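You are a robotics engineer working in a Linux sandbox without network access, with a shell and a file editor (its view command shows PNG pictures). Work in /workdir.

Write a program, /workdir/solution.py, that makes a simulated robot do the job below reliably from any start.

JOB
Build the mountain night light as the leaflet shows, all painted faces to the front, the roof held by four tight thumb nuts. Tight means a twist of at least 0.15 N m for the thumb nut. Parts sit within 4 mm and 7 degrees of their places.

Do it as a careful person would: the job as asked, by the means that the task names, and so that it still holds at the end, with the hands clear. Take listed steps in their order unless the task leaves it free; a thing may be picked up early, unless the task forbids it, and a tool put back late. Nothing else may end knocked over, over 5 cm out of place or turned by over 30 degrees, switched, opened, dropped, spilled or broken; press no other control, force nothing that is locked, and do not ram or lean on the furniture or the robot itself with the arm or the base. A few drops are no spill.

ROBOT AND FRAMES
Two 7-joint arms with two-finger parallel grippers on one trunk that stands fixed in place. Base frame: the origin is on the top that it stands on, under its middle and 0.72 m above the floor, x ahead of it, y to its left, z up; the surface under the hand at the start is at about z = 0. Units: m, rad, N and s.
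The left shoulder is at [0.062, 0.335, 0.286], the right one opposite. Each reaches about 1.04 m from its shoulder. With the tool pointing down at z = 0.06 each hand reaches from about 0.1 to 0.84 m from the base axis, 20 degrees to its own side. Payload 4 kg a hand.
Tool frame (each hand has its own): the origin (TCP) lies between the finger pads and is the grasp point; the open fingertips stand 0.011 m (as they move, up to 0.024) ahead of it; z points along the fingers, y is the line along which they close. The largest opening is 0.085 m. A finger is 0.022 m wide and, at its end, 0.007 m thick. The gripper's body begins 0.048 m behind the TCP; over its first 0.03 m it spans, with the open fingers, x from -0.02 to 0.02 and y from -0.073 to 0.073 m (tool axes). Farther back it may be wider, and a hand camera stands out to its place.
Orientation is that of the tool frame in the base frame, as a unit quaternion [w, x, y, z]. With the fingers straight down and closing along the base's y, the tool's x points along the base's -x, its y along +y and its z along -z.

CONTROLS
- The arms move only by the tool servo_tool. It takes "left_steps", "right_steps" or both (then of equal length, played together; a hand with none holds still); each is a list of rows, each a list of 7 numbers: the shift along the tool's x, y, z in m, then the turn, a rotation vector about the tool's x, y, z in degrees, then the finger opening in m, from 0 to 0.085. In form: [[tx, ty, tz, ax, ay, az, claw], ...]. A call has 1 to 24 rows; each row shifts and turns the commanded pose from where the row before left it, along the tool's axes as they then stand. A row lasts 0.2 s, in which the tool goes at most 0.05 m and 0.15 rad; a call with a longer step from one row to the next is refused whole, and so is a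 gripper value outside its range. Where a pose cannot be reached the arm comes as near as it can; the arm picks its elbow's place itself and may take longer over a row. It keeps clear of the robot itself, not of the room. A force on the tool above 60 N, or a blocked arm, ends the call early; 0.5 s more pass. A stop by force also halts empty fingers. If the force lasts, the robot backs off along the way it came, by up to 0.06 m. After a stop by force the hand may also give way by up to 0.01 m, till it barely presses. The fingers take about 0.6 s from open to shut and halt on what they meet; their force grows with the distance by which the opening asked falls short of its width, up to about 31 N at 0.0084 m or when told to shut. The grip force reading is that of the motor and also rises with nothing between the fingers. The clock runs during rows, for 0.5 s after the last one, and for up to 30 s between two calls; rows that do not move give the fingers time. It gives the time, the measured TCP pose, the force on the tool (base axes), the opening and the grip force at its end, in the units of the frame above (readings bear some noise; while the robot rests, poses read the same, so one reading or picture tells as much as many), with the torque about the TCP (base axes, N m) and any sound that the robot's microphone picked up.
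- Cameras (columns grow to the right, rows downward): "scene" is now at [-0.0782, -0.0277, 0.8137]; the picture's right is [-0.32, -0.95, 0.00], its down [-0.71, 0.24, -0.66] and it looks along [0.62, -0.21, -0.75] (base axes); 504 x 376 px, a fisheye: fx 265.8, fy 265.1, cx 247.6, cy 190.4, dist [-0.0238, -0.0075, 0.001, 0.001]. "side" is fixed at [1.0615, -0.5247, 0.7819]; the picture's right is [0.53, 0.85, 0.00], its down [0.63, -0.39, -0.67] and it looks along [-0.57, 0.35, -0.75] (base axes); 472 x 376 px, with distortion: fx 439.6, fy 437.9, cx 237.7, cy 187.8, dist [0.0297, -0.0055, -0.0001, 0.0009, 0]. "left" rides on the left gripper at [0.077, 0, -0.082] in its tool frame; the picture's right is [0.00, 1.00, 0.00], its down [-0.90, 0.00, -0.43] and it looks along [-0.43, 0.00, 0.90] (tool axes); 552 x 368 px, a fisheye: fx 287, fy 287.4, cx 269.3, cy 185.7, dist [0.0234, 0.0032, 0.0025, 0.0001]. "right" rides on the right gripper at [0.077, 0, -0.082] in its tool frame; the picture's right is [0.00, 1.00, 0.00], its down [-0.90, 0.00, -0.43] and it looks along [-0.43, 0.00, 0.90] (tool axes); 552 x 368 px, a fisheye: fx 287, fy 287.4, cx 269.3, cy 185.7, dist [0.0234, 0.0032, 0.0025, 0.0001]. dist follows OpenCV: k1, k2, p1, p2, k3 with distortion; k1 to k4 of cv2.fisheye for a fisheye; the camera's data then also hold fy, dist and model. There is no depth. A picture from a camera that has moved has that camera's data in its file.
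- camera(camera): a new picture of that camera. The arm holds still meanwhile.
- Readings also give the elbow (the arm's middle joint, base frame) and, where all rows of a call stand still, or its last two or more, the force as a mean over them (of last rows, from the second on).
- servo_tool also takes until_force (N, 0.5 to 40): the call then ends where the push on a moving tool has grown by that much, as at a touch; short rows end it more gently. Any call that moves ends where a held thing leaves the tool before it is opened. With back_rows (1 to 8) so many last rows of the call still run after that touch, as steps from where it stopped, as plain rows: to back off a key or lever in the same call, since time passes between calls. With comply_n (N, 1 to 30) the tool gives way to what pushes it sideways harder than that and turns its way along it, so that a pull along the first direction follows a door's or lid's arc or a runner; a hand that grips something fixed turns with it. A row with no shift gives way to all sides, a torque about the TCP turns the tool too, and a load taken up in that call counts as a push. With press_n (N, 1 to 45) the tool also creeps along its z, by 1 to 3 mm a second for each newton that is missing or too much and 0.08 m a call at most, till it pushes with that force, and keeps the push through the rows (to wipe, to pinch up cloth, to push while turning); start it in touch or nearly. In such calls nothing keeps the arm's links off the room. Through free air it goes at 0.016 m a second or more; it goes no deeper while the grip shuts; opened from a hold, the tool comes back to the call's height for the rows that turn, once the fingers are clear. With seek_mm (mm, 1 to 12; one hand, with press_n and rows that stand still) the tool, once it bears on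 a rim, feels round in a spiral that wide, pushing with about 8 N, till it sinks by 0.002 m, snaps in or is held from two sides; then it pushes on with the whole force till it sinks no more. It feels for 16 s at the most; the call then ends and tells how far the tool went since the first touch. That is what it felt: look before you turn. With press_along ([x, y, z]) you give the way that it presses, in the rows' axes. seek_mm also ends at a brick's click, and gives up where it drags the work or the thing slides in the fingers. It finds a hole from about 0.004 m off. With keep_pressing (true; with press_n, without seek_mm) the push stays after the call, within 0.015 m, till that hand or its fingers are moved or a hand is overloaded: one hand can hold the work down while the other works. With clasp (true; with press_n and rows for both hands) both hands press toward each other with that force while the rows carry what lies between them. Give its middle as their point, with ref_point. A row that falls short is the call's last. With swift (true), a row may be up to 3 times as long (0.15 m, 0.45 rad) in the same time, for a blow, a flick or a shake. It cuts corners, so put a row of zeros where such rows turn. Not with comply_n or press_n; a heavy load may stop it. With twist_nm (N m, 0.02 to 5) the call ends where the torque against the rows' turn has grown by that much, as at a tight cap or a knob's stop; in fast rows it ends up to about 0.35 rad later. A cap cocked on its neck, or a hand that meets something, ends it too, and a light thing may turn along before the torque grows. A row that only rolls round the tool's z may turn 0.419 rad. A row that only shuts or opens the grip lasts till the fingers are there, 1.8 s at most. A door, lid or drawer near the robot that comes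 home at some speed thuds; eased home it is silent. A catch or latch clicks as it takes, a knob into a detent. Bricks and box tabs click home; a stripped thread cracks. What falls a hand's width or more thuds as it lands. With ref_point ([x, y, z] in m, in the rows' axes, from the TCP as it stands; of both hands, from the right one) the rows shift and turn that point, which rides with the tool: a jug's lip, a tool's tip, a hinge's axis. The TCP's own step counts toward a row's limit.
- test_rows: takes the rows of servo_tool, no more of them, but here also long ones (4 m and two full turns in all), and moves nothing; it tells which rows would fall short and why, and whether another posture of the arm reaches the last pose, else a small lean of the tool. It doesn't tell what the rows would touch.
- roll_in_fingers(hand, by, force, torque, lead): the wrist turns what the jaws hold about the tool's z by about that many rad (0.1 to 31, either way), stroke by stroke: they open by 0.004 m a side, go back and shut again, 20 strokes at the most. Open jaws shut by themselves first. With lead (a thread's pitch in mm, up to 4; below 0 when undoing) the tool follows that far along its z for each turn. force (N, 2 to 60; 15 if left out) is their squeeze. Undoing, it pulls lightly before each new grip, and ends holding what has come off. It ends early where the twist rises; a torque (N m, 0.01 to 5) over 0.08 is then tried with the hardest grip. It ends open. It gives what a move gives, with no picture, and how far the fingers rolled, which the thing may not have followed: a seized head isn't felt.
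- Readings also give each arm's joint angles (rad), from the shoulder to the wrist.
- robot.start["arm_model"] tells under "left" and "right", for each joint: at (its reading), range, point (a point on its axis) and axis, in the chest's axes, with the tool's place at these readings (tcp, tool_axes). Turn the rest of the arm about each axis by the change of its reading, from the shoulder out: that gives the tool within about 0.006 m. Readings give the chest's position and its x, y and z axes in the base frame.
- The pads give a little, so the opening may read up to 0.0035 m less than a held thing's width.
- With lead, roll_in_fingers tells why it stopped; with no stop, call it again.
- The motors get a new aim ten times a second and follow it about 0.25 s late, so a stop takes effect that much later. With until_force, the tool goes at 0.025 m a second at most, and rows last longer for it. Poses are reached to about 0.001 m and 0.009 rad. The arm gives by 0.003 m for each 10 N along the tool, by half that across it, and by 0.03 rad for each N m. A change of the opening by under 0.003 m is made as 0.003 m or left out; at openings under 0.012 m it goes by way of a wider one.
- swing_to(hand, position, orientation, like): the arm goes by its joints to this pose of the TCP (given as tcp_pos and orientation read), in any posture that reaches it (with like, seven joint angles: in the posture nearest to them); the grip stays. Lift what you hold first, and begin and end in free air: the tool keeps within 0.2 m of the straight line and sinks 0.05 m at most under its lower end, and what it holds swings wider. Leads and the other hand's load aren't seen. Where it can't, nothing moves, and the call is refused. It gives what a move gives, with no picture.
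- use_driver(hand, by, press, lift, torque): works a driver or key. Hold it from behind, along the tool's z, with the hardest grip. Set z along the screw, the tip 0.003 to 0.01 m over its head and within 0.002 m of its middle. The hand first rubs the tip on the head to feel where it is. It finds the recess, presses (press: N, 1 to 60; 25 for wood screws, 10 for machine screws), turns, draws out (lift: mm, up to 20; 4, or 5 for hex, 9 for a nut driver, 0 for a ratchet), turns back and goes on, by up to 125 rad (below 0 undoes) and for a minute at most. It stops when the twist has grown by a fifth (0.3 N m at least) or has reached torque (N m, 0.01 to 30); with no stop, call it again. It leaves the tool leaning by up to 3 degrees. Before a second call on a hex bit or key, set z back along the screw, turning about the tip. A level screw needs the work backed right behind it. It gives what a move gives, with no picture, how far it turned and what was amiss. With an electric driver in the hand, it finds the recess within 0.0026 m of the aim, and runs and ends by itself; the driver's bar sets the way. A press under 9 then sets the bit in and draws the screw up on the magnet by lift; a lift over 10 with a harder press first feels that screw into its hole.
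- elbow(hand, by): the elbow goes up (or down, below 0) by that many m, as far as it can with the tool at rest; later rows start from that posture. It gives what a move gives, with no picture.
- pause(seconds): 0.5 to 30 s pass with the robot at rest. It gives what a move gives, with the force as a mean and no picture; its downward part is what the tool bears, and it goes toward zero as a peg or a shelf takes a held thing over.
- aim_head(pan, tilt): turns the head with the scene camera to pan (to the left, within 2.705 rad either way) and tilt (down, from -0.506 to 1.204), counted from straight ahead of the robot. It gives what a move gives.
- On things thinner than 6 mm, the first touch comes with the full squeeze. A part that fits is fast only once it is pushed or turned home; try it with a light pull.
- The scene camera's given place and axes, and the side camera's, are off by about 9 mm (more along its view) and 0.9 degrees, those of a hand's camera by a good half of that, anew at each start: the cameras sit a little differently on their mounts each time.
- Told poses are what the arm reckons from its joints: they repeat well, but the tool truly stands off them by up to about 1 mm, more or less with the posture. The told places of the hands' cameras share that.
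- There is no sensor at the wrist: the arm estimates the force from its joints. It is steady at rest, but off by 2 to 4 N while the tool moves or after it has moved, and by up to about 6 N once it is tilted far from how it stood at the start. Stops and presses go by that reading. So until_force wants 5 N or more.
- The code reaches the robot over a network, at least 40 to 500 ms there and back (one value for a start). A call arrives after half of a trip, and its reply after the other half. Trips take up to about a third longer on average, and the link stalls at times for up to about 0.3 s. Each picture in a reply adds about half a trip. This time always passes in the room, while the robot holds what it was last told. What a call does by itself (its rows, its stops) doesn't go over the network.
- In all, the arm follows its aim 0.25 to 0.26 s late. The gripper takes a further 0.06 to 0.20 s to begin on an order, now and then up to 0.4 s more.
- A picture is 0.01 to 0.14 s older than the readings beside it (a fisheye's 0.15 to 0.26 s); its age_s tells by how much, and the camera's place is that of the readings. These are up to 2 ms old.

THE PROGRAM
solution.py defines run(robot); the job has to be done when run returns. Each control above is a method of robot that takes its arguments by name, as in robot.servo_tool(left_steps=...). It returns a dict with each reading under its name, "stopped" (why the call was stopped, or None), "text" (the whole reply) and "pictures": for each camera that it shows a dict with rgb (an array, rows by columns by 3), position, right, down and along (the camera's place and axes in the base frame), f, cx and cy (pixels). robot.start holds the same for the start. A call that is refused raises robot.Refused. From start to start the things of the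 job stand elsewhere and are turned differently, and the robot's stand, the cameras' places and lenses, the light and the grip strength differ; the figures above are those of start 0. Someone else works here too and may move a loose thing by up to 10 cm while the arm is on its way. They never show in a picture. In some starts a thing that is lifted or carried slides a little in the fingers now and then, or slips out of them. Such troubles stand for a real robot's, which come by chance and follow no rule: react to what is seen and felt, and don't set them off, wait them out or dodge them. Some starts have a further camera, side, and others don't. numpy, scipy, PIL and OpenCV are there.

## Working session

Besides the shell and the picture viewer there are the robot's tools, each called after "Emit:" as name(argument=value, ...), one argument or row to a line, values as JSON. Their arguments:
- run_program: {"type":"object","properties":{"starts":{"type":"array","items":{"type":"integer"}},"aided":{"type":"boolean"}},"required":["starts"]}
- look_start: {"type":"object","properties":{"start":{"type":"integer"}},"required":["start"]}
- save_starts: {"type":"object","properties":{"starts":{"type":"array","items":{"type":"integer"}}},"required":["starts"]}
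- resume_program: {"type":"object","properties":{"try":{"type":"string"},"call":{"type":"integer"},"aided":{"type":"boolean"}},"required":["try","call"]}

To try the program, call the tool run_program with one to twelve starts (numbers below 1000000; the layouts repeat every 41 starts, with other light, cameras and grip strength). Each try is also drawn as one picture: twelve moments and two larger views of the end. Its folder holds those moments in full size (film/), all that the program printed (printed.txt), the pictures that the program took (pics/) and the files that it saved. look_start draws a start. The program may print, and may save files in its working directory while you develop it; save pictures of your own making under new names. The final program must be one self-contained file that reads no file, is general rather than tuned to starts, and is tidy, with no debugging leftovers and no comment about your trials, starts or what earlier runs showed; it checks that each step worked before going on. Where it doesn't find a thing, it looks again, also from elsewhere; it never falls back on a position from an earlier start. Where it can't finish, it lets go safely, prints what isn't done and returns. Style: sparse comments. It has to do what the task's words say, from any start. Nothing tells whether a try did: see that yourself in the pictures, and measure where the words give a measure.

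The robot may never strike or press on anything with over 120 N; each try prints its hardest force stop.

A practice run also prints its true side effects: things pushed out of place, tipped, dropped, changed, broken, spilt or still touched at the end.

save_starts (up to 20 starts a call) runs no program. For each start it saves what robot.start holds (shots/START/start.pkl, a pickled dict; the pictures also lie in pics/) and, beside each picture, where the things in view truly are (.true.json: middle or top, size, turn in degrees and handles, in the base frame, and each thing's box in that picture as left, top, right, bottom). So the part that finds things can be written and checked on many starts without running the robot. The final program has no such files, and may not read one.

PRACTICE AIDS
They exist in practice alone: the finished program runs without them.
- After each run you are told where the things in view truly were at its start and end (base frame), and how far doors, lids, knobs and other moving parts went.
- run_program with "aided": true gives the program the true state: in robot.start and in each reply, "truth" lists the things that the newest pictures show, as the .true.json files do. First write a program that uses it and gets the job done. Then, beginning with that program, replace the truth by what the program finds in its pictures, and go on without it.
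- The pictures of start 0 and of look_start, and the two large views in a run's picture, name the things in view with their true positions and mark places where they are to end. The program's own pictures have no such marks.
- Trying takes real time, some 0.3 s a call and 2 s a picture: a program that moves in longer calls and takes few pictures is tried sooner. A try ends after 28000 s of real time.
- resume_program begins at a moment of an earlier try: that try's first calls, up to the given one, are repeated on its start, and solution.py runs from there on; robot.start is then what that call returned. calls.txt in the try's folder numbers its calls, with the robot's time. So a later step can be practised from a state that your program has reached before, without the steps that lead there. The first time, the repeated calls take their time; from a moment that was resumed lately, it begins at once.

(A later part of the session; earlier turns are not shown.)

View /workdir/runs/008_start10/film.png

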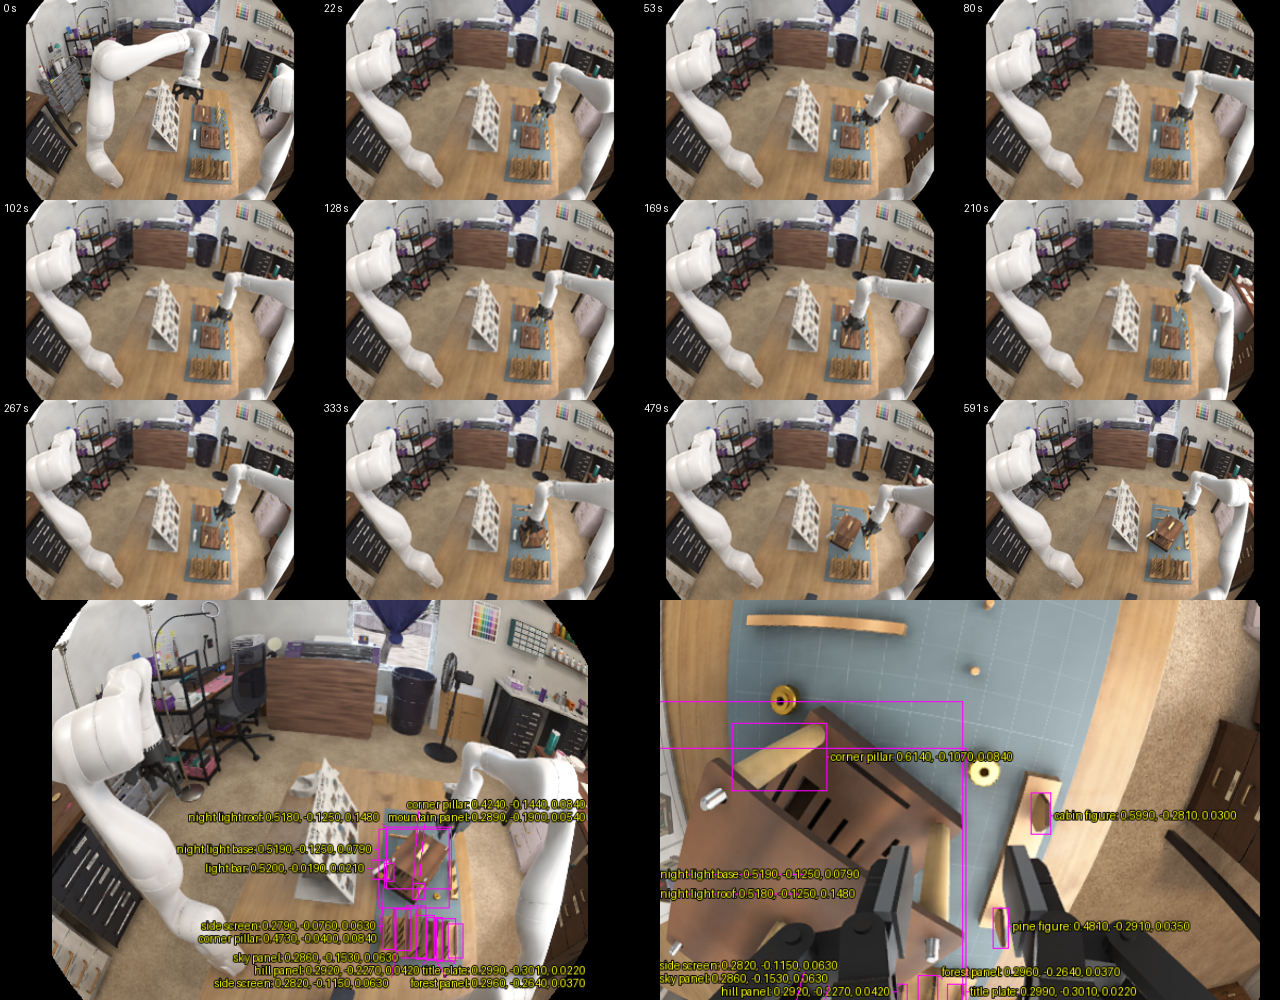

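```bash
cd /workdir && for s in 37 19 3 2; do echo "#### $s"; cut -c1-300 runs/008_start$s/log.txt | grep -v "search\|refit base\|chose\|refit pillar" | sed -n '/test/p;/== roof/,$p' | head -50; done
```

```text
#### 37
[170 236s] == roof
[176 248s]   refit roof [-0.62  0.13 -0.4  -0.07  0.    0.  ] 0.99 322 [0.05 0.03 0.2  0.   0.   0.03]
[180 254s]   gripped [ 0.79  0.07 -0.7 ] [ 0.79 -0.07  0.7  -0.47  0.04  0.11] 14.0 31.5 [ 1.2 -0.5 -0.3]
[184 259s]   in hand [ 0.99 -0.18  0.63 -0.31 -0.38 -0.2 ] 0.39 [116   0  12   0  12] [0.05 0.44 1.58 0.63 1.16 0.06]
[186 261s]   before [ 0.2  -0.25 17.22]
[187 263s]   entry False [-0.22 -0.12 11.42] [-0.19  0.13 -0.19] [ 1.   0.5 -0.5]
[188 267s]   home True [-0.13 -0.29  0.22] [-0.19 -0.09 -0.11] [ 1.9 -0.4  0.1]
[193 273s]   refit roof [-0.09 -0.85 -0.31 -0.14  0.    0.  ] 0.8 280 [0.05 0.03 0.2  0.   0.   0.03]
[193 273s] == nut 1
[203 282s]   refit nut [-0.14 -0.8  -0.74  0.    0.    0.  ] 0.65 48 [0.06 0.07 0.47 0.   0.   0.  ]
[207 288s]   gripped [ 1.71 -0.81  0.04] [ 1.71  0.81 -0.04  0.06  0.21 -0.08] 23.2 31.9 [ 0.7  0.  -0.1]
[213 295s]   refit roof [-0.13  1.36  0.14  5.66  0.    0.  ] 0.09 198 [1.99 0.22 0.25 0.   0.   0.16]
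[215 299s]   touch True [-0.07 -1.33  8.29] [ 1.9 -1.3  0.6]
[218 324s]   rolled [ 4.06 -2.21  5.59] [ 3.  -1.4 -0.6] 5.2 the grip shut on nothing {'stopped': 'the grip shut on nothing', 't': 324.3, 'heard': 'thud', 'fingers rolled': 5.411, 'strokes': 2, 'pictures': {}}
[224 329s]   refit roof [-0.24  1.25  0.88 -0.25  0.    0.  ] 0.16 255 [0.18 0.08 0.2  0.   0.   0.1 ]
[224 329s] == nut 2
[228 336s]   refit nut [-0.01 -0.59 -0.67  0.    0.    0.  ] 0.65 48 [0.06 0.07 0.46 0.   0.   0.  ]
[232 342s]   gripped [ 0.24 -0.17  0.37] [ 0.24  0.17 -0.37 -0.08  0.06 -0.15] 22.8 31.3 [0.8 0.2 0.3]
[238 348s]   refit roof [ 0.05  2.02  0.41 -0.16  0.    0.  ] 0.08 129 [0.22 0.18 0.32 0.   0.   0.14]
[240 352s]   touch True [-0.82 -1.01  7.16] [ 1.8 -2.  -0.1]
[243 355s]   turned stopped in row 2 (left hand): the torque grew by the amount asked; the commanded pose is now the measured one [-0.03 -1.35  4.16] [ 1.6 -1.8 -1.4] [0.03, -0.09, -0.07] -1.27
[244 377s]   rolled [-0.72  3.3   6.06] [ 0.8 -0.8  0.6] 34.8 None {'stopped': None, 't': 376.9, 'fingers rolled': 6.301, 'strokes': 3, 'pictures': {}}
[247 438s]   rolled [-2.34  3.19  6.46] [ 0.7 -1.9 -0.4] 34.8 None {'stopped': None, 't': 437.7, 'fingers rolled': 14.137, 'strokes': 6, 'pictures': {}}
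[250 509s]   rolled [-1.92  3.2   6.26] [ 0.1  0.4 -0.1] 34.8 None {'stopped': None, 't': 509.0, 'fingers rolled': 15.708, 'strokes': 6, 'pictures': {}}
[253 580s]   rolled [-0.88  6.77  6.46] [ 0.3  0.2 -1.5] 34.8 None {'stopped': None, 't': 580.5, 'fingers rolled': 15.708, 'strokes': 6, 'pictures': {}}
[256 651s]   rolled [-1.44  9.23  6.66] [1.4 0.  0.4] 34.4 None {'stopped': None, 't': 651.4, 'fingers rolled': 15.708, 'strokes': 6, 'pictures': {}}
[259 723s]   rolled [0.96 9.57 7.66] [ 0.8  0.5 -0.9] 34.4 None {'stopped': None, 't': 722.7, 'fingers rolled': 15.708, 'strokes': 6, 'pictures': {}}
[265 728s]   refit roof [ 1.16 -1.03 -0.12  0.17  0.    0.  ] 0.06 109 [0.62 0.29 0.44 0.   0.   0.12]
[265 728s] == nut 3
[270 738s]   refit nut [ 0.57  0.06 -0.65  0.    0.    0.  ] 0.62 48 [0.06 0.06 0.46 0.   0.   0.  ]
[274 744s]   gripped [-0.37 -0.11 -0.15] [-0.37  0.11  0.15  0.32  0.    0.  ] 22.8 31.7 [ 0.5 -0.7  0.7]
[280 750s]   refit roof [ 2.18 -1.43 -0.17 -0.08  0.    0.  ] 0.01 203 [0.9  1.08 0.48 0.   0.   0.77]
[282 756s]   touch False [-0.71  0.07 -2.62] [ 1.1 -0.4 -0.8]
[285 787s]   rolled [-0.02  0.65 -1.22] [ 1.1 -0.2 -1.3] 0.0 the grip shut on nothing {'stopped': 'the grip shut on nothing', 't': 786.6, 'heard': 'thud', 'fingers rolled': 5.061, 'strokes': 2, 'pictures': {}}
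[291 792s]   refit roof [-4.03  0.73  1.83  0.41  0.    0.  ] 0.15 103 [0.21 0.29 0.3  0.   0.   0.16]
[291 792s] == nut 4
[295 798s]   refit nut [ 0.63 -0.05 -0.61  0.    0.    0.  ] 0.69 48 [0.06 0.07 0.46 0.   0.   0.  ]
[299 803s]   gripped [-0.21 -0.64  0.21] [-0.21  0.64 -0.21  0.32 -0.02 -0.36] 22.8 31.8 [ 0.2 -0.3 -0.3]
[305 809s]   refit roof [ 0.17 -1.75  1.19  1.33  0.    0.  ] 0.06 96 [0.25 0.38 0.36 0.   0.   0.2 ]
[307 815s]   touch False [ 0.18 -0.24 -2.78] [ 2.  -0.2 -0.9]
[310 820s]   turned None [ 0.61 -0.22 -7.58] [ 0.3 -0.4 -0.6] [0.07, -0.02, 0.01] -0.37
[311 823s]   turned stopped in row 5 (left hand): the torque grew by the amount asked; the commanded pose is now the measured one [ -1.29  -3.25 -30.88] [2.1 0.  1.8] [-0.01, 0.22, 0.03] 1.02
[312 826s]   turned stopped in row 4 (left hand): the torque grew by the amount asked; the commanded pose is now the measured one [ -2.76  -4.06 -39.18] [ 2.4 -0.7  0.2] [-0.06, 0.17, -0.1] 1.88
[313 855s]   rolled [ -4.95  -3.91 -21.68] [0.7 1.4 2.1] 85.6 the force on the tool changed by as much as was asked; the commanded pose is now the measured one {'stopped': 'the force on the tool changed by as much as was asked; the commanded pose is now the measured one', 't': 855.0, 'fingers rolled
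[319 860s]   refit roof [ 2.5  -1.16 -0.22 -0.67  0.    0.  ] 0.04 130 [0.63 0.37 0.47 0.   0.   0.27]
[319 860s] real 3003.45
#### 19
[37 73s] test -18 14 225.83 right hand would fall short: row 5 (row 5: joint 4 at its end (1 is at the shoulder); short by 0.011 m and 0.0 rad; no clear posture reaches the last pose from here; it does with the tool turned by [-0.262, 0.0, 0.07] rad about the base axes) ['stopped', 'text', 'truth', 
[39 74s] test -30 20 243.73 every row is in reach ['stopped', 'text', 'every row is in reach', 'truth', 'pictures']
[41 76s] test -34 22 249.51 every row is in reach ['stopped', 'text', 'every row is in reach', 'truth', 'pictures']
[177 296s] == roof
[183 309s]   refit roof [-0.44  0.13 -0.13 -0.08  0.    0.  ] 1.0 322 [0.05 0.03 0.19 0.   0.   0.03]
[187 316s]   gripped [ 0.54 -0.12 -0.47] [ 0.54  0.12  0.47 -0.02  0.    0.11] 14.0 43.4 [0.5 1.2 1.7]
[191 322s]   in hand [ 0.74 -0.04  1.09 -0.1  -0.25 -0.04] 0.44 [111   0  12   0  12] [0.04 0.39 1.44 0.52 1.05 0.07]
[193 326s]   before [-0.37  0.38 18.48]
[194 328s]   entry False [ 0.24  0.77 11.18] [-0.37  0.    0.11] [-0.2  0.6  1.6]
[195 332s]   home True [-0.11 -0.3   0.08] [-0.37  0.12  0.11] [2.5 1.  0.3]
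[200 339s]   refit roof [ 0.37 -0.03  0.15  0.16  0.    0.  ] 0.67 242 [0.06 0.03 0.19 0.   0.   0.03]
[200 339s] == nut 1
[210 354s]   refit nut [ 0.14 -0.6  -0.9   0.    0.    0.  ] 0.77 48 [0.05 0.06 0.46 0.   0.   0.  ]
[214 362s]   gripped [-0.68  0.32  0.8 ] [-0.68 -0.32 -0.8  -0.25  0.12  0.23] 22.8 43.7 [1.5 1.1 2. ]
[220 371s]   refit roof [ 4.08  0.55 -0.06  3.9   0.    0.  ] 0.13 187 [0.17 0.13 0.23 0.   0.   0.12]
[222 376s]   touch True [1.02 0.8  8.07] [0.8 1.7 2.1]
[225 398s]   rolled [0.82 1.01 7.87] [2.6 2.  0.8] 0.0 the grip shut on nothing {'stopped': 'the grip shut on nothing', 't': 398.4, 'heard': 'thud', 'fingers rolled': 2.094, 'strokes': 2, 'pictures': {}}
[231 405s]   refit roof [1.73 0.31 0.19 1.62 0.   0.  ] 0.14 250 [0.13 0.16 0.19 0.   0.   0.1 ]
[231 405s] == nut 2
[235 413s]   refit nut [ 0.02  0.23 -0.61  0.    0.    0.  ] 0.71 48 [0.06 0.05 0.46 0.   0.   0.  ]
[239 420s]   gripped [-0.04  0.16  0.11] [-0.04 -0.16 -0.11 -0.02 -0.11  0.  ] 22.4 43.6 [1.1 1.2 0.1]
[245 428s]   refit roof [ 1.19 -0.39  3.54  0.32  0.    0.  ] 0.24 130 [0.24 0.16 0.24 0.   0.   0.12]
[247 434s]   touch True [1.05 0.64 8.86] [1.3 1.2 1. ]
[250 437s]   turned stopped in row 2 (right hand): the torque grew by the amount asked; the commanded pose is now the measured one [1.67 1.22 8.76] [1.1 3.3 0.8] [-0.49, 0.22, 0.11] -0.87
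[251 440s]   turned stopped in row 5 (right hand): the torque grew by the amount asked; the commanded pose is now the measured one [ 2.42 -0.3  -0.44] [ 0.7  3.6 -0.8] [-0.5, 0.11, 0.19] -2.02
[252 443s]   turned stopped in row 4 (right hand): the torque grew by the amount asked; the commanded pose is now the measured one [ 1.12 -4.07  0.56] [-3.1 -1.7  1.7] [-0.23, 0.12, 0.11] -2.92
[253 467s]   rolled [ 0.6  -1.05  1.06] [-0.6  0.5 -1. ] 0.0 the grip shut on nothing {'stopped': 'the grip shut on nothing', 't': 467.1, 'heard': 'thud, thud', 'fingers rolled': 0.524, 'strokes': 1, 'pictures': {}}
[259 474s]   refit roof [0.3  0.65 0.1  0.47 0.   0.  ] 0.03 225 [0.25 0.1  0.38 0.   0.   0.25]
[259 474s] == nut 3
[263 481s]   refit nut [ 0.25  0.13 -0.71  0.    0.    0.  ] 0.69 48 [0.06 0.06 0.46 0.   0.   0.  ]
[267 488s]   gripped [0.02 0.44 0.11] [ 0.02 -0.44 -0.11  0.21  0.    0.  ] 22.8 43.7 [ 0.5  1.5 -1.1]
[273 496s]   refit roof [ 0.97 -0.06  0.12 -0.14  0.    0.  ] 0.02 191 [0.22 0.38 0.39 0.   0.   0.79]
[275 503s]   touch False [ 0.78  0.13 -1.84] [ 0.3  0.8 -1.2]
[278 529s]   rolled [ 0.8   0.83 -4.94] [0.5 2.2 0.8] 0.0 the grip shut on nothing {'stopped': 'the grip shut on nothing', 't': 529.2, 'heard': 'thud', 'fingers rolled': 3.84, 'strokes': 2, 'pictures': {}}
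[284 536s]   refit roof [-0.6  -0.57  0.45  0.07  0.    0.  ] 0.02 180 [0.42 0.31 0.28 0.   0.   0.49]
[284 536s] == nut 4
[288 543s]   refit nut [ 0.33  0.4  -0.67  0.    0.    0.  ] 0.69 48 [0.06 0.06 0.46 0.   0.   0.  ]
[292 551s]   gripped [-0.01  0.47  0.27] [-0.01 -0.47 -0.27 -0.37  0.34 -0.23] 22.8 44.0 [-0.1  1.8 -0.1]
[298 559s]   refit roof [-0.78  0.06  0.67 -1.14  0.    0.  ] 0.06 127 [0.32 0.18 0.38 0.   0.   0.19]
[300 566s]   touch True [ 1.87 -0.04  3.2 ] [ 0.6  2.4 -0.8]
[303 570s]   turned stopped in row 1 (right hand): the torque grew by the amount asked; the commanded pose is now the measured one [1.28 0.38 2.6 ] [1.7 0.6 1.3] [-0.33, 0.23, 0.16] -0.02
[304 572s]   turned stopped in row 4 (right hand): the torque grew by the amount asked; the commanded pose is now the measured one [2.29 0.55 0.3 ] [-0.3  3.8 -0.5] [-0.66, -0.13, 0.14] -0.88
[305 576s]   turned stopped in row 5 (right hand): the torque grew by the amount asked; the commanded pose is now the measured one [ 3.26 -0.28 -1.3 ] [-0.4  1.8 -0.4] [-0.32, -0.12, 0.32] -2.18
[306 594s]   rolled [ 3.35 -0.78  0.5 ] [ 0.1  3.  -0.5] 0.0 the grip shut on nothing {'stopped': 'the grip shut on nothing', 't': 593.5, 'heard': 'thud', 'fingers rolled': 0.698, 'strokes': 1, 'pictures': {}}
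[312 601s]   refit roof [-2.02 -0.65 -0.22 -0.88  0.    0.  ] 0.06 115 [0.36 0.3  0.47 0.   0.   0.39]
[312 601s] real 1756.29
#### 3
[170 260s] == roof
[176 272s]   refit roof [-0.13 -0.29 -0.21  0.01  0.    0.  ] 0.99 322 [0.05 0.03 0.2  0.   0.   0.03]
[180 279s]   gripped [ 0.27  0.15 -0.19] [ 0.27 -0.15  0.19  0.05  0.15  0.07] 14.1 23.5 [1.  0.7 0.6]
[184 284s]   in hand [ 0.43 -0.27  0.38  0.05 -0.32 -0.37] 0.43 [113   0  12   0  12] [0.04 0.39 1.52 0.6  1.11 0.05]
[186 287s]   before [ 0.29  0.06 18.42]
[187 289s]   entry False [-0.12 -0.12 11.62] [-0.1  -0.    0.07] [-0.2 -0.2 -0.6]
[188 293s]   home True [ 0.17 -0.27  0.32] [-0.1  -0.    0.07] [-0.2 -0.8  3. ]
[193 299s]   refit roof [-0.13 -0.55 -0.02  0.06  0.    0.  ] 0.68 274 [0.05 0.03 0.21 0.   0.   0.03]
[193 299s] == nut 1
[203 310s]   refit nut [-0.34 -0.43 -0.76  0.    0.    0.  ] 0.75 48 [0.06 0.06 0.47 0.   0.   0.  ]
[207 316s]   gripped [ 0.23 -0.1  -0.84] [ 0.23  0.1   0.84  0.41  0.22 -0.08] 22.7 24.3 [-1.1  1.5 -0.5]
[213 323s]   refit roof [ 3.9   1.37 -0.06  5.2   0.    0.  ] 0.11 195 [0.22 0.12 0.23 0.   0.   0.13]
[215 328s]   touch True [ 0.56 -0.7   8.99] [-1.8 -0.7  1.6]
[218 354s]   rolled [ 1.84 -1.52  9.79] [-0.1  0.4  2. ] 0.0 the grip shut on nothing {'stopped': 'the grip shut on nothing', 't': 353.7, 'heard': 'thud', 'fingers rolled': 5.236, 'strokes': 2, 'pictures': {}}
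[224 360s]   refit roof [-0.27 -1.12  0.36  0.72  0.    0.  ] 0.13 251 [0.16 0.07 0.23 0.   0.   0.09]
[224 360s] == nut 2
[228 365s]   refit nut [-0.33 -0.55 -0.9   0.    0.    0.  ] 0.73 48 [0.06 0.06 0.47 0.   0.   0.  ]
[232 371s]   gripped [ 0.13  0.4  -0.06] [ 0.12 -0.4   0.08  0.04 -0.08  0.29] 22.7 23.7 [0.6 0.2 0.8]
[236 377s]   home False [-0.63 -0.01 -1.  ] [0.03 0.02 0.18] [-1.7  1.1  3. ]
[242 385s]   refit nut [ 0.02 -0.61 -0.65  0.    0.    0.  ] 0.85 48 [0.07 0.06 0.48 0.   0.   0.  ]
[243 387s] Traceback (most recent call last):
  File "solution.py", line 943, in run
    dump_state(b,name); log('==',name); step()
                                        ~~~~^^
  File "solution.py", line 846, in <lambda>
    yield f"nut {i + 1}", lambda: self.set_nut(rod)
                                  ~~~~~~~~~~~~^^^^^
  File "solution.py", line 802, in set_nut
    hold = self.take(nut.pose, upright, 36, 22)
  File "solution.py", line 635, in take
    arm.travel(pose, min(pose.p[2] / MM + clear, TRAVEL))
    ~~~~~~~~~~^^^^^^^^^^^^^^^^^^^^^^^^^^^^^^^^^^^^^^^^^^^
  File "solution.py", line 151, in travel
    raise Trouble("the arm was stopped on its way")
<run_path>.Trouble: the arm was stopped on its way

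[243 387s] real 923.22
#### 2
[171 227s] == roof
[177 238s]   refit roof [-0.03 -0.39 -0.48  0.04  0.    0.  ] 0.99 297 [0.05 0.03 0.21 0.   0.   0.03]
[181 244s]   gripped [-0.4  -0.18  0.38] [-0.4   0.18 -0.38 -0.01 -0.04 -0.11] 14.0 20.9 [-0.7 -1.  -1.2]
[185 250s]   in hand [-0.71 -0.51 -0.02 -0.05 -1.12  0.7 ] 0.43 [112   0  12   0  12] [0.05 0.44 1.54 0.7  1.12 0.07]
[187 252s]   before [-0.35 -0.11 18.89]
[188 254s]   entry False [-0.69 -0.35 11.19] [ 0.26  0.07 -0.25] [-2.4 -1.8 -0.4]
[189 258s]   home True [ 0.33  0.38 -0.11] [ 0.37  0.   -0.11] [ 0.3 -1.2  1. ]
[194 262s]   refit roof [-0.61 -0.26 -0.57 -0.26  0.    0.  ] 0.74 257 [0.05 0.03 0.23 0.   0.   0.04]
[194 262s] == nut 1
[204 271s]   refit nut [-0.5  -0.27 -0.67  0.    0.    0.  ] 0.83 48 [0.08 0.07 0.48 0.   0.   0.  ]
[205 272s] Traceback (most recent call last):
  File "solution.py", line 943, in run
    dump_state(b,name); log('==',name); step()
                                        ~~~~^^
  File "solution.py", line 846, in <lambda>
    yield f"nut {i + 1}", lambda: self.set_nut(rod)
                                  ~~~~~~~~~~~~^^^^^
  File "solution.py", line 802, in set_nut
    hold = self.take(nut.pose, upright, 36, 22)
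  File "solution.py", line 635, in take
    arm.travel(pose, min(pose.p[2] / MM + clear, TRAVEL))
    ~~~~~~~~~~^^^^^^^^^^^^^^^^^^^^^^^^^^^^^^^^^^^^^^^^^^^
  File "solution.py", line 151, in travel
    raise Trouble("the arm was stopped on its way")
<run_path>.Trouble: the arm was stopped on its way

[205 272s] real 555.26
```

```bash
cd /workdir && grep -v "^    truth" runs/008_start10/trace.txt | sed -n '198,226p' | cut -c1-420; grep roll_in runs/008_start*/trace.txt | cut -c1-700
```

```text
198 299.4 camera {'camera': 'right'} None None None None None None None 
199 302.1 servo_tool {'right_steps': 4} [0.6422, -0.2299, 0.241] [-2.4, 0.0, 1.0] [0.02, -0.42, -0.06] 0.0259 0.1 [-0.042, 0.635, -0.403, 1.244, 0.29, 1.145, -0.283] None ["right joints allow a turn about the tool's z of: [3.491, -3.84]"]
200 303.3 pause {'seconds': 0.5} [0.6421, -0.2298, 0.241] [-2.4, -0.2, 1.1] [0.03, -0.42, -0.05] 0.0259 0.0 [-0.042, 0.635, -0.403, 1.244, 0.29, 1.145, -0.283] None []
201 303.3 camera {'camera': 'right'} None None None None None None None 
202 305.8 servo_tool {'right_steps': 3} [0.742, -0.2222, 0.2416] [-3.3, -0.8, 1.4] [0.16, -0.49, 0.02] 0.0259 0.0 [0.038, 0.897, -0.386, 0.731, 0.339, 1.375, -0.208] None ["right joints allow a turn about the tool's z of: [3.142, -3.491]"]
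203 307.0 pause {'seconds': 0.5} [0.7419, -0.2221, 0.2409] [-2.8, -0.3, 0.3] [0.12, -0.45, 0.0] 0.0259 0.0 [0.038, 0.899, -0.386, 0.73, 0.339, 1.375, -0.208] None []
204 307.0 camera {'camera': 'right'} None None None None None None None 
205 309.8 servo_tool {'right_steps': 4} [0.5966, -0.2738, 0.2016] [-2.1, -0.6, -0.5] [0.21, -0.37, -0.02] 0.0259 0.1 [-0.119, 0.668, -0.407, 1.306, 0.269, 1.223, -0.213] None ["right joints allow a turn about the tool's z of: [3.665, -3.84]"]
206 311.1 servo_tool {'right_steps': 3} [0.5983, -0.2776, 0.0944] [-0.7, -6.3, 6.7] [0.72, -0.21, 0.08] 0.0259 0.0 [-0.127, 0.798, -0.391, 1.447, 0.333, 0.962, -0.262] None ["right joints allow a turn about the tool's z of: [3.84, -3.84]"]
207 312.4 pause {'seconds': 0.5} [0.5982, -0.2774, 0.0941] [-0.8, -6.3, 6.3] [0.75, -0.2, 0.07] 0.0259 0.1 [-0.131, 0.799, -0.393, 1.447, 0.33, 0.96, -0.258] None []
208 312.4 camera {'camera': 'right'} None None None None None None None 
209 314.8 servo_tool {'right_steps': 3} [0.6702, -0.2653, 0.0545] [-0.2, -0.6, 0.5] [0.24, -0.22, -0.06] 0.0359 0.1 [-0.054, 0.997, -0.354, 1.141, 0.346, 1.063, -0.222] None ["right joints allow a turn about the tool's z of: [3.491, -3.665]"]
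210 316.5 servo_tool {'right_steps': 1} [0.6702, -0.2654, 0.0533] [-0.7, -1.9, -0.4] [0.45, -0.28, -0.03] 0.0359 0.0 [-0.054, 0.998, -0.354, 1.141, 0.346, 1.061, -0.222] None ["right joints allow a turn about the tool's z of: [3.491, -3.665]"]
211 318.0 servo_tool {'right_steps': 4, 'until_force': 8} [0.672, -0.2689, 0.0346] [-0.7, -0.1, -0.3] [0.05, -0.11, 0.02] 0.0359 0.1 [-0.056, 1.026, -0.344, 1.147, 0.349, 1.026, -0.227] None ["right joints allow a turn about the tool's z of: [3.491, -3.665]"]
212 319.6 servo_tool {'right_steps': 3} [0.6721, -0.2688, 0.0348] [-1.3, 0.1, 0.3] [0.07, -0.16, 0.03] 0.0227 30.2 [-0.056, 1.025, -0.344, 1.147, 0.349, 1.026, -0.227] None ["right joints allow a turn about the tool's z of: [3.491, -3.665]"]
213 320.8 pause {'seconds': 0.5} [0.6721, -0.2688, 0.0348] [-1.1, 0.0, 0.2] [0.08, -0.14, 0.03] 0.0227 31.6 [-0.056, 1.025, -0.344, 1.147, 0.349, 1.026, -0.227] None []
214 320.8 camera {'camera': 'right'} None None None None None None None 
215 322.5 servo_tool {'right_steps': 3} [0.6713, -0.2682, 0.0649] [-0.2, -0.4, -1.7] [0.2, -0.01, -0.1] 0.0227 30.5 [-0.058, 0.984, -0.351, 1.131, 0.335, 1.08, -0.216] None ["right joints allow a turn about the tool's z of: [3.491, -3.665]"]
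216 325.4 servo_tool {'right_steps': 11} [0.4449, -0.1093, 0.1968] [-0.8, -1.3, -0.1] [0.33, -0.06, -0.02] 0.0227 31.0 [0.199, 0.475, -0.466, 1.674, 0.243, 1.049, -0.656] None ["right joints allow a turn about the tool's z of: [3.665, -4.538]"]
217 326.7 pause {'seconds': 0.5} [0.4456, -0.1091, 0.1964] [0.2, -1.5, -0.3] [0.35, 0.07, -0.01] 0.0227 30.8 [0.197, 0.476, -0.468, 1.672, 0.241, 1.049, -0.653] None []
218 326.7 camera {'camera': 'right'} None None None None None None None 
219 328.4 servo_tool {'right_steps': 3} [0.4446, -0.1094, 0.1839] [-2.2, -2.2, 0.0] [0.43, -0.41, 0.11] 0.0227 30.6 [0.201, 0.49, -0.463, 1.695, 0.25, 1.014, -0.654] None ["right joints allow a turn about the tool's z of: [3.665, -4.538]"]
220 331.8 servo_tool {'right_steps': 20, 'until_force': 5} [0.4448, -0.1096, 0.1746] [-1.9, -0.8, 0.3] [0.32, -0.3, 0.1] 0.0227 30.6 [0.206, 0.51, -0.457, 1.702, 0.255, 0.998, -0.656] stopped in row 13 (right hand): the force on the tool changed by as much as was asked; the commanded pose now lies on the row's line, as far along as the tool got ["right joints allow a turn about the tool's z of: [3.665, -4.538]", "sto
221 333.0 pause {'seconds': 0.5} [0.4448, -0.1096, 0.1746] [-1.7, -0.5, 0.1] [0.29, -0.3, 0.11] 0.0227 31.3 [0.206, 0.508, -0.457, 1.702, 0.255, 0.998, -0.656] None []
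222 333.0 camera {'camera': 'right'} None None None None None None None 
223 356.3 roll_in_fingers {'hand': 'right', 'by': 6.3, 'force': 15, 'torque': 0.25, 'lead': 1} [0.4438, -0.1105, 0.1719] [-2.4, -1.7, 0.4] [0.23, -0.35, -0.02] 0.0051 29.0 [0.756, 0.471, 0.34, 1.731, -0.178, 0.979, -0.433] the grip shut on nothing ['heard: thud', 'fingers rolled: 3.316', 'strokes: 2', 'stopped: the grip shut on nothing']
224 357.5 pause {'seconds': 0.5} [0.4438, -0.1105, 0.1719] [-2.5, -1.4, 0.5] [0.26, -0.35, -0.02] 0.0051 29.2 [0.756, 0.471, 0.34, 1.731, -0.178, 0.979, -0.433] None []
225 357.5 camera {'camera': 'right'} None None None None None None None 
226 359.4 servo_tool {'right_steps': 3} [0.4438, -0.1105, 0.1719] [-2.5, -1.1, 0.3] [0.28, -0.35, -0.03] 0.0359 0.0 [0.756, 0.471, 0.34, 1.731, -0.178, 0.979, -0.431] None ["right joints allow a turn about the tool's z of: [3.491, -4.712]"]
runs/008_start10/trace.txt:223 356.3 roll_in_fingers {'hand': 'right', 'by': 6.3, 'force': 15, 'torque': 0.25, 'lead': 1} [0.4438, -0.1105, 0.1719] [-2.4, -1.7, 0.4] [0.23, -0.35, -0.02] 0.0051 29.0 [0.756, 0.471, 0.34, 1.731, -0.178, 0.979, -0.433] the grip shut on nothing ['heard: thud', 'fingers rolled: 3.316', 'strokes: 2', 'stopped: the grip shut on nothing']
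runs/008_start10/trace.txt:251 430.6 roll_in_fingers {'hand': 'right', 'by': 6.3, 'force': 15, 'torque': 0.25, 'lead': 1} [0.6125, -0.0927, 0.166] [2.0, -0.7, -0.8] [0.33, 0.17, -0.05] 0.0057 29.8 [0.449, 0.801, 0.093, 1.105, -0.065, 1.232, -0.037] the grip shut on nothing ['heard: thud', 'fingers rolled: 3.316', 'strokes: 2', 'stopped: the grip shut on nothing']
runs/008_start10/trace.txt:290 507.7 roll_in_fingers {'hand': 'right', 'by': 6.3, 'force': 15, 'torque': 0.25, 'lead': 1} [0.455, -0.2255, 0.1589] [-1.9, -1.2, 0.0] [0.28, -0.31, -0.06] 0.0 24.9 [0.56, 0.426, 0.415, 1.873, -0.215, 0.887, -0.469] the grip shut on nothing ['heard: thud', 'fingers rolled: 3.665', 'strokes: 2', 'stopped: the grip shut on nothing']
runs/008_start10/trace.txt:332 584.4 roll_in_fingers {'hand': 'right', 'by': 6.3, 'force': 15, 'torque': 0.25, 'lead': 1} [0.6122, -0.211, 0.1313] [-0.5, -1.8, 1.4] [0.5, -0.13, -0.1] 0.0 25.1 [0.278, 0.754, 0.127, 1.323, -0.103, 1.066, 0.148] the grip shut on nothing ['fingers rolled: 1.047', 'strokes: 1', 'stopped: the grip shut on nothing']
runs/008_start19/trace.txt:225 398.4 roll_in_fingers {'hand': 'right', 'by': 6.3, 'force': 15, 'torque': 0.25, 'lead': 1} [0.3696, -0.1124, 0.1742] [2.6, 2.0, 0.8] [-0.41, 0.34, -0.02] 0.0 35.3 [-0.07, 0.51, -0.958, 1.909, 0.501, 0.983, -0.049] the grip shut on nothing ['heard: thud', 'fingers rolled: 2.094', 'strokes: 2', 'stopped: the grip shut on nothing']
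runs/008_start19/trace.txt:253 467.1 roll_in_fingers {'hand': 'right', 'by': 6.3, 'force': 15, 'torque': 0.25, 'lead': 1} [0.526, -0.1097, 0.1667] [-0.6, 0.5, -1.0] [-0.13, -0.08, 0.06] 0.0 32.5 [0.691, 0.627, 0.415, 1.489, -0.271, 1.08, -1.464] the grip shut on nothing ['heard: thud, thud', 'fingers rolled: 0.524', 'strokes: 1', 'stopped: the grip shut on nothing']
runs/008_start19/trace.txt:278 529.2 roll_in_fingers {'hand': 'right', 'by': 6.3, 'force': 15, 'torque': 0.25, 'lead': 1} [0.3738, -0.2285, 0.1607] [0.5, 2.2, 0.8] [-0.38, 0.07, 0.11] 0.0 34.7 [0.951, 0.312, 0.813, 2.121, -0.316, 0.826, -0.618] the grip shut on nothing ['heard: thud', 'fingers rolled: 3.84', 'strokes: 2', 'stopped: the grip shut on nothing']
runs/008_start19/trace.txt:306 593.5 roll_in_fingers {'hand': 'right', 'by': 6.3, 'force': 15, 'torque': 0.25, 'lead': 1} [0.5323, -0.2253, 0.1663] [0.1, 3.0, -0.5] [-0.49, 0.01, 0.03] 0.0 35.3 [0.529, 0.564, 0.482, 1.623, -0.297, 1.014, -0.14] the grip shut on nothing ['heard: thud', 'fingers rolled: 0.698', 'strokes: 1', 'stopped: the grip shut on nothing']
runs/008_start3/trace.txt:218 353.7 roll_in_fingers {'hand': 'left', 'by': 6.3, 'force': 15, 'torque': 0.25, 'lead': 1} [0.4004, -0.001, 0.1743] [-0.1, 0.4, 2.0] [0.13, -0.2, -0.06] 0.0 18.8 [0.209, 0.728, -0.969, 1.59, 0.642, 1.171, 0.082] the grip shut on nothing ['heard: thud', 'fingers rolled: 5.236', 'strokes: 2', 'stopped: the grip shut on nothing']
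runs/008_start37/trace.txt:218 324.3 roll_in_fingers {'hand': 'left', 'by': 6.3, 'force': 15, 'torque': 0.25, 'lead': 1} [0.3579, 0.0248, 0.1706] [3.0, -1.4, -0.6] [0.02, 0.02, -0.09] 0.0052 30.8 [0.155, 0.654, -1.021, 1.765, 0.641, 1.091, 0.122] the grip shut on nothing ['heard: thud', 'fingers rolled: 5.411', 'strokes: 2', 'stopped: the grip shut on nothing']
runs/008_start37/trace.txt:244 376.9 roll_in_fingers {'hand': 'left', 'by': 6.3, 'force': 15, 'torque': 0.25, 'lead': 1} [0.463, 0.1316, 0.1714] [0.8, -0.8, 0.6] [0.06, 0.12, -0.06] 0.0348 0.1 [-0.164, 0.702, -1.014, 1.682, 0.644, 1.131, 1.574] None ['fingers rolled: 6.301', 'strokes: 3']
runs/008_start37/trace.txt:247 437.7 roll_in_fingers {'hand': 'left', 'by': 31, 'force': 15, 'torque': 0.25, 'lead': 1} [0.4619, 0.1304, 0.1718] [0.7, -1.9, -0.4] [0.25, 0.05, -0.02] 0.0348 0.1 [-0.218, 0.782, -1.168, 1.684, 0.763, 1.206, 3.04] None ['fingers rolled: 14.137', 'strokes: 6']
runs/008_start37/trace.txt:250 509.0 roll_in_fingers {'hand': 'left', 'by': 31, 'force': 15, 'torque': 0.25, 'lead': 1} [0.4622, 0.1307, 0.1716] [0.1, 0.4, -0.1] [-0.09, 0.04, 0.07] 0.0348 0.1 [-0.218, 0.777, -1.159, 1.684, 0.754, 1.197, 3.065] None ['fingers rolled: 15.708', 'strokes: 6']
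runs/008_start37/trace.txt:253 580.5 roll_in_fingers {'hand': 'left', 'by': 31, 'force': 15, 'torque': 0.25, 'lead': 1} [0.4605, 0.134, 0.1718] [0.3, 0.2, -1.5] [0.03, 0.1, 0.01] 0.0348 0.0 [-0.241, 0.798, -1.196, 1.682, 0.768, 1.222, 3.063] None ['fingers rolled: 15.708', 'strokes: 6']
runs/008_start37/trace.txt:256 651.4 roll_in_fingers {'hand': 'left', 'by': 31, 'force': 15, 'torque': 0.25, 'lead': 1} [0.4584, 0.1354, 0.172] [1.4, 0.0, 0.4] [0.0, 0.2, -0.01] 0.0344 0.0 [-0.239, 0.799, -1.196, 1.681, 0.763, 1.23, 3.065] None ['fingers rolled: 15.708', 'strokes: 6']
runs/008_start37/trace.txt:259 722.7 roll_in_fingers {'hand': 'left', 'by': 31, 'force': 15, 'torque': 0.25, 'lead': 1} [0.4599, 0.1373, 0.173] [0.8, 0.5, -0.9] [-0.17, 0.13, -0.04] 0.0344 0.1 [-0.243, 0.812, -1.21, 1.672, 0.775, 1.253, 3.068] None ['fingers rolled: 15.708', 'strokes: 6']
runs/008_start37/trace.txt:285 786.6 roll_in_fingers {'hand': 'left', 'by': 6.3, 'force': 15, 'torque': 0.25, 'lead': 1} [0.4311, -0.0617, 0.1636] [1.1, -0.2, -1.3] [-0.08, 0.14, 0.05] 0.0 24.1 [0.572, 0.714, -0.431, 1.365, 0.309, 1.131, 0.12] the grip shut on nothing ['heard: thud', 'fingers rolled: 5.061', 'strokes: 2', 'stopped: the grip shut on nothing']
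runs/008_start37/trace.txt:313 855.0 roll_in_fingers {'hand': 'left', 'by': 6.3, 'force': 15, 'torque': 0.25, 'lead': 1} [0.5442, 0.0388, 0.1435] [0.7, 1.4, 2.1] [-0.02, 0.19, -0.09] 0.0856 0.7 [0.417, 0.766, -0.237, 1.279, 0.187, 1.126, 0.108] the force on the tool changed by as much as was asked; the commanded pose is now the measured one ['stopped: the force on the tool changed by as much as was asked; the commanded pose is now the measured one', 'fingers rolled: 1.047', 'strokes: 1']
```

```bash
cd /workdir && ls runs/008_start10/pics | tr '\n' ' ' | cut -c1-1500; python3 - <<'EOF'
import cv2,numpy as np
d='runs/008_start10/pics/'
import glob
fs=sorted(glob.glob(d+'*_right.png'))
sel=[f for f in fs if int(f.split('/')[-1][:3]) in (189,198,208,214,222,338)]
ims=[cv2.resize(cv2.imread(f),None,fx=1.3,fy=1.3,interpolation=cv2.INTER_CUBIC) for f in sel]
print(sel)
cv2.imwrite('view/a.png',np.vstack([np.hstack(ims[i:i+2]) for i in (0,2,4)]))
EOF
```

```text
000_left.json 000_left.png 000_right.json 000_right.png 000_scene.json 000_scene.png 000_side.json 000_side.png 008_right.json 008_right.png 012_right.json 012_right.png 017_right.json 017_right.png 020_right.json 020_right.png 025_right.json 025_right.png 030_right.json 030_right.png 034_right.json 034_right.png 037_right.json 037_right.png 041_right.json 041_right.png 045_right.json 045_right.png 117_right.json 117_right.png 120_right.json 120_right.png 124_right.json 124_right.png 133_right.json 133_right.png 143_right.json 143_right.png 146_right.json 146_right.png 155_right.json 155_right.png 165_right.json 165_right.png 168_right.json 168_right.png 177_right.json 177_right.png 186_right.json 186_right.png 189_right.json 189_right.png 198_right.json 198_right.png 207_right.json 207_right.png 211_right.json 211_right.png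 215_right.json 215_right.png 224_right.json 224_right.png 234_right.json 234_right.png 237_right.json 237_right.png 240_right.json 240_right.png 244_right.json 244_right.png 251_right.json 251_right.png 255_right.json 255_right.png 259_right.json 259_right.png 264_right.json 264_right.png 268_right.json 268_right.png 272_right.json 272_right.png 278_right.json 278_right.png 283_right.json 283_right.png 287_right.json 287_right.png 294_right.json 294_right.png 298_right.json 298_right.png 302_right.json 302_right.png 317_right.json 317_right.png 323_right.json 323_right.png 327_right.json 327_right.png 332_right.json 332_right.png 336_right.json 336_right.
['runs/008_start10/pics/189_right.png', 'runs/008_start10/pics/198_right.png']Traceback (most recent call last):
  File "<stdin>", line 8, in <module>
    return _nx.concatenate(arrs, 1, dtype=dtype, casting=casting)
           ~~~~~~~~~~~~~~~^^^^^^^^^^^^^^^^^^^^^^^^^^^^^^^^^^^^^^^
ValueError: need at least one array to concatenate
```

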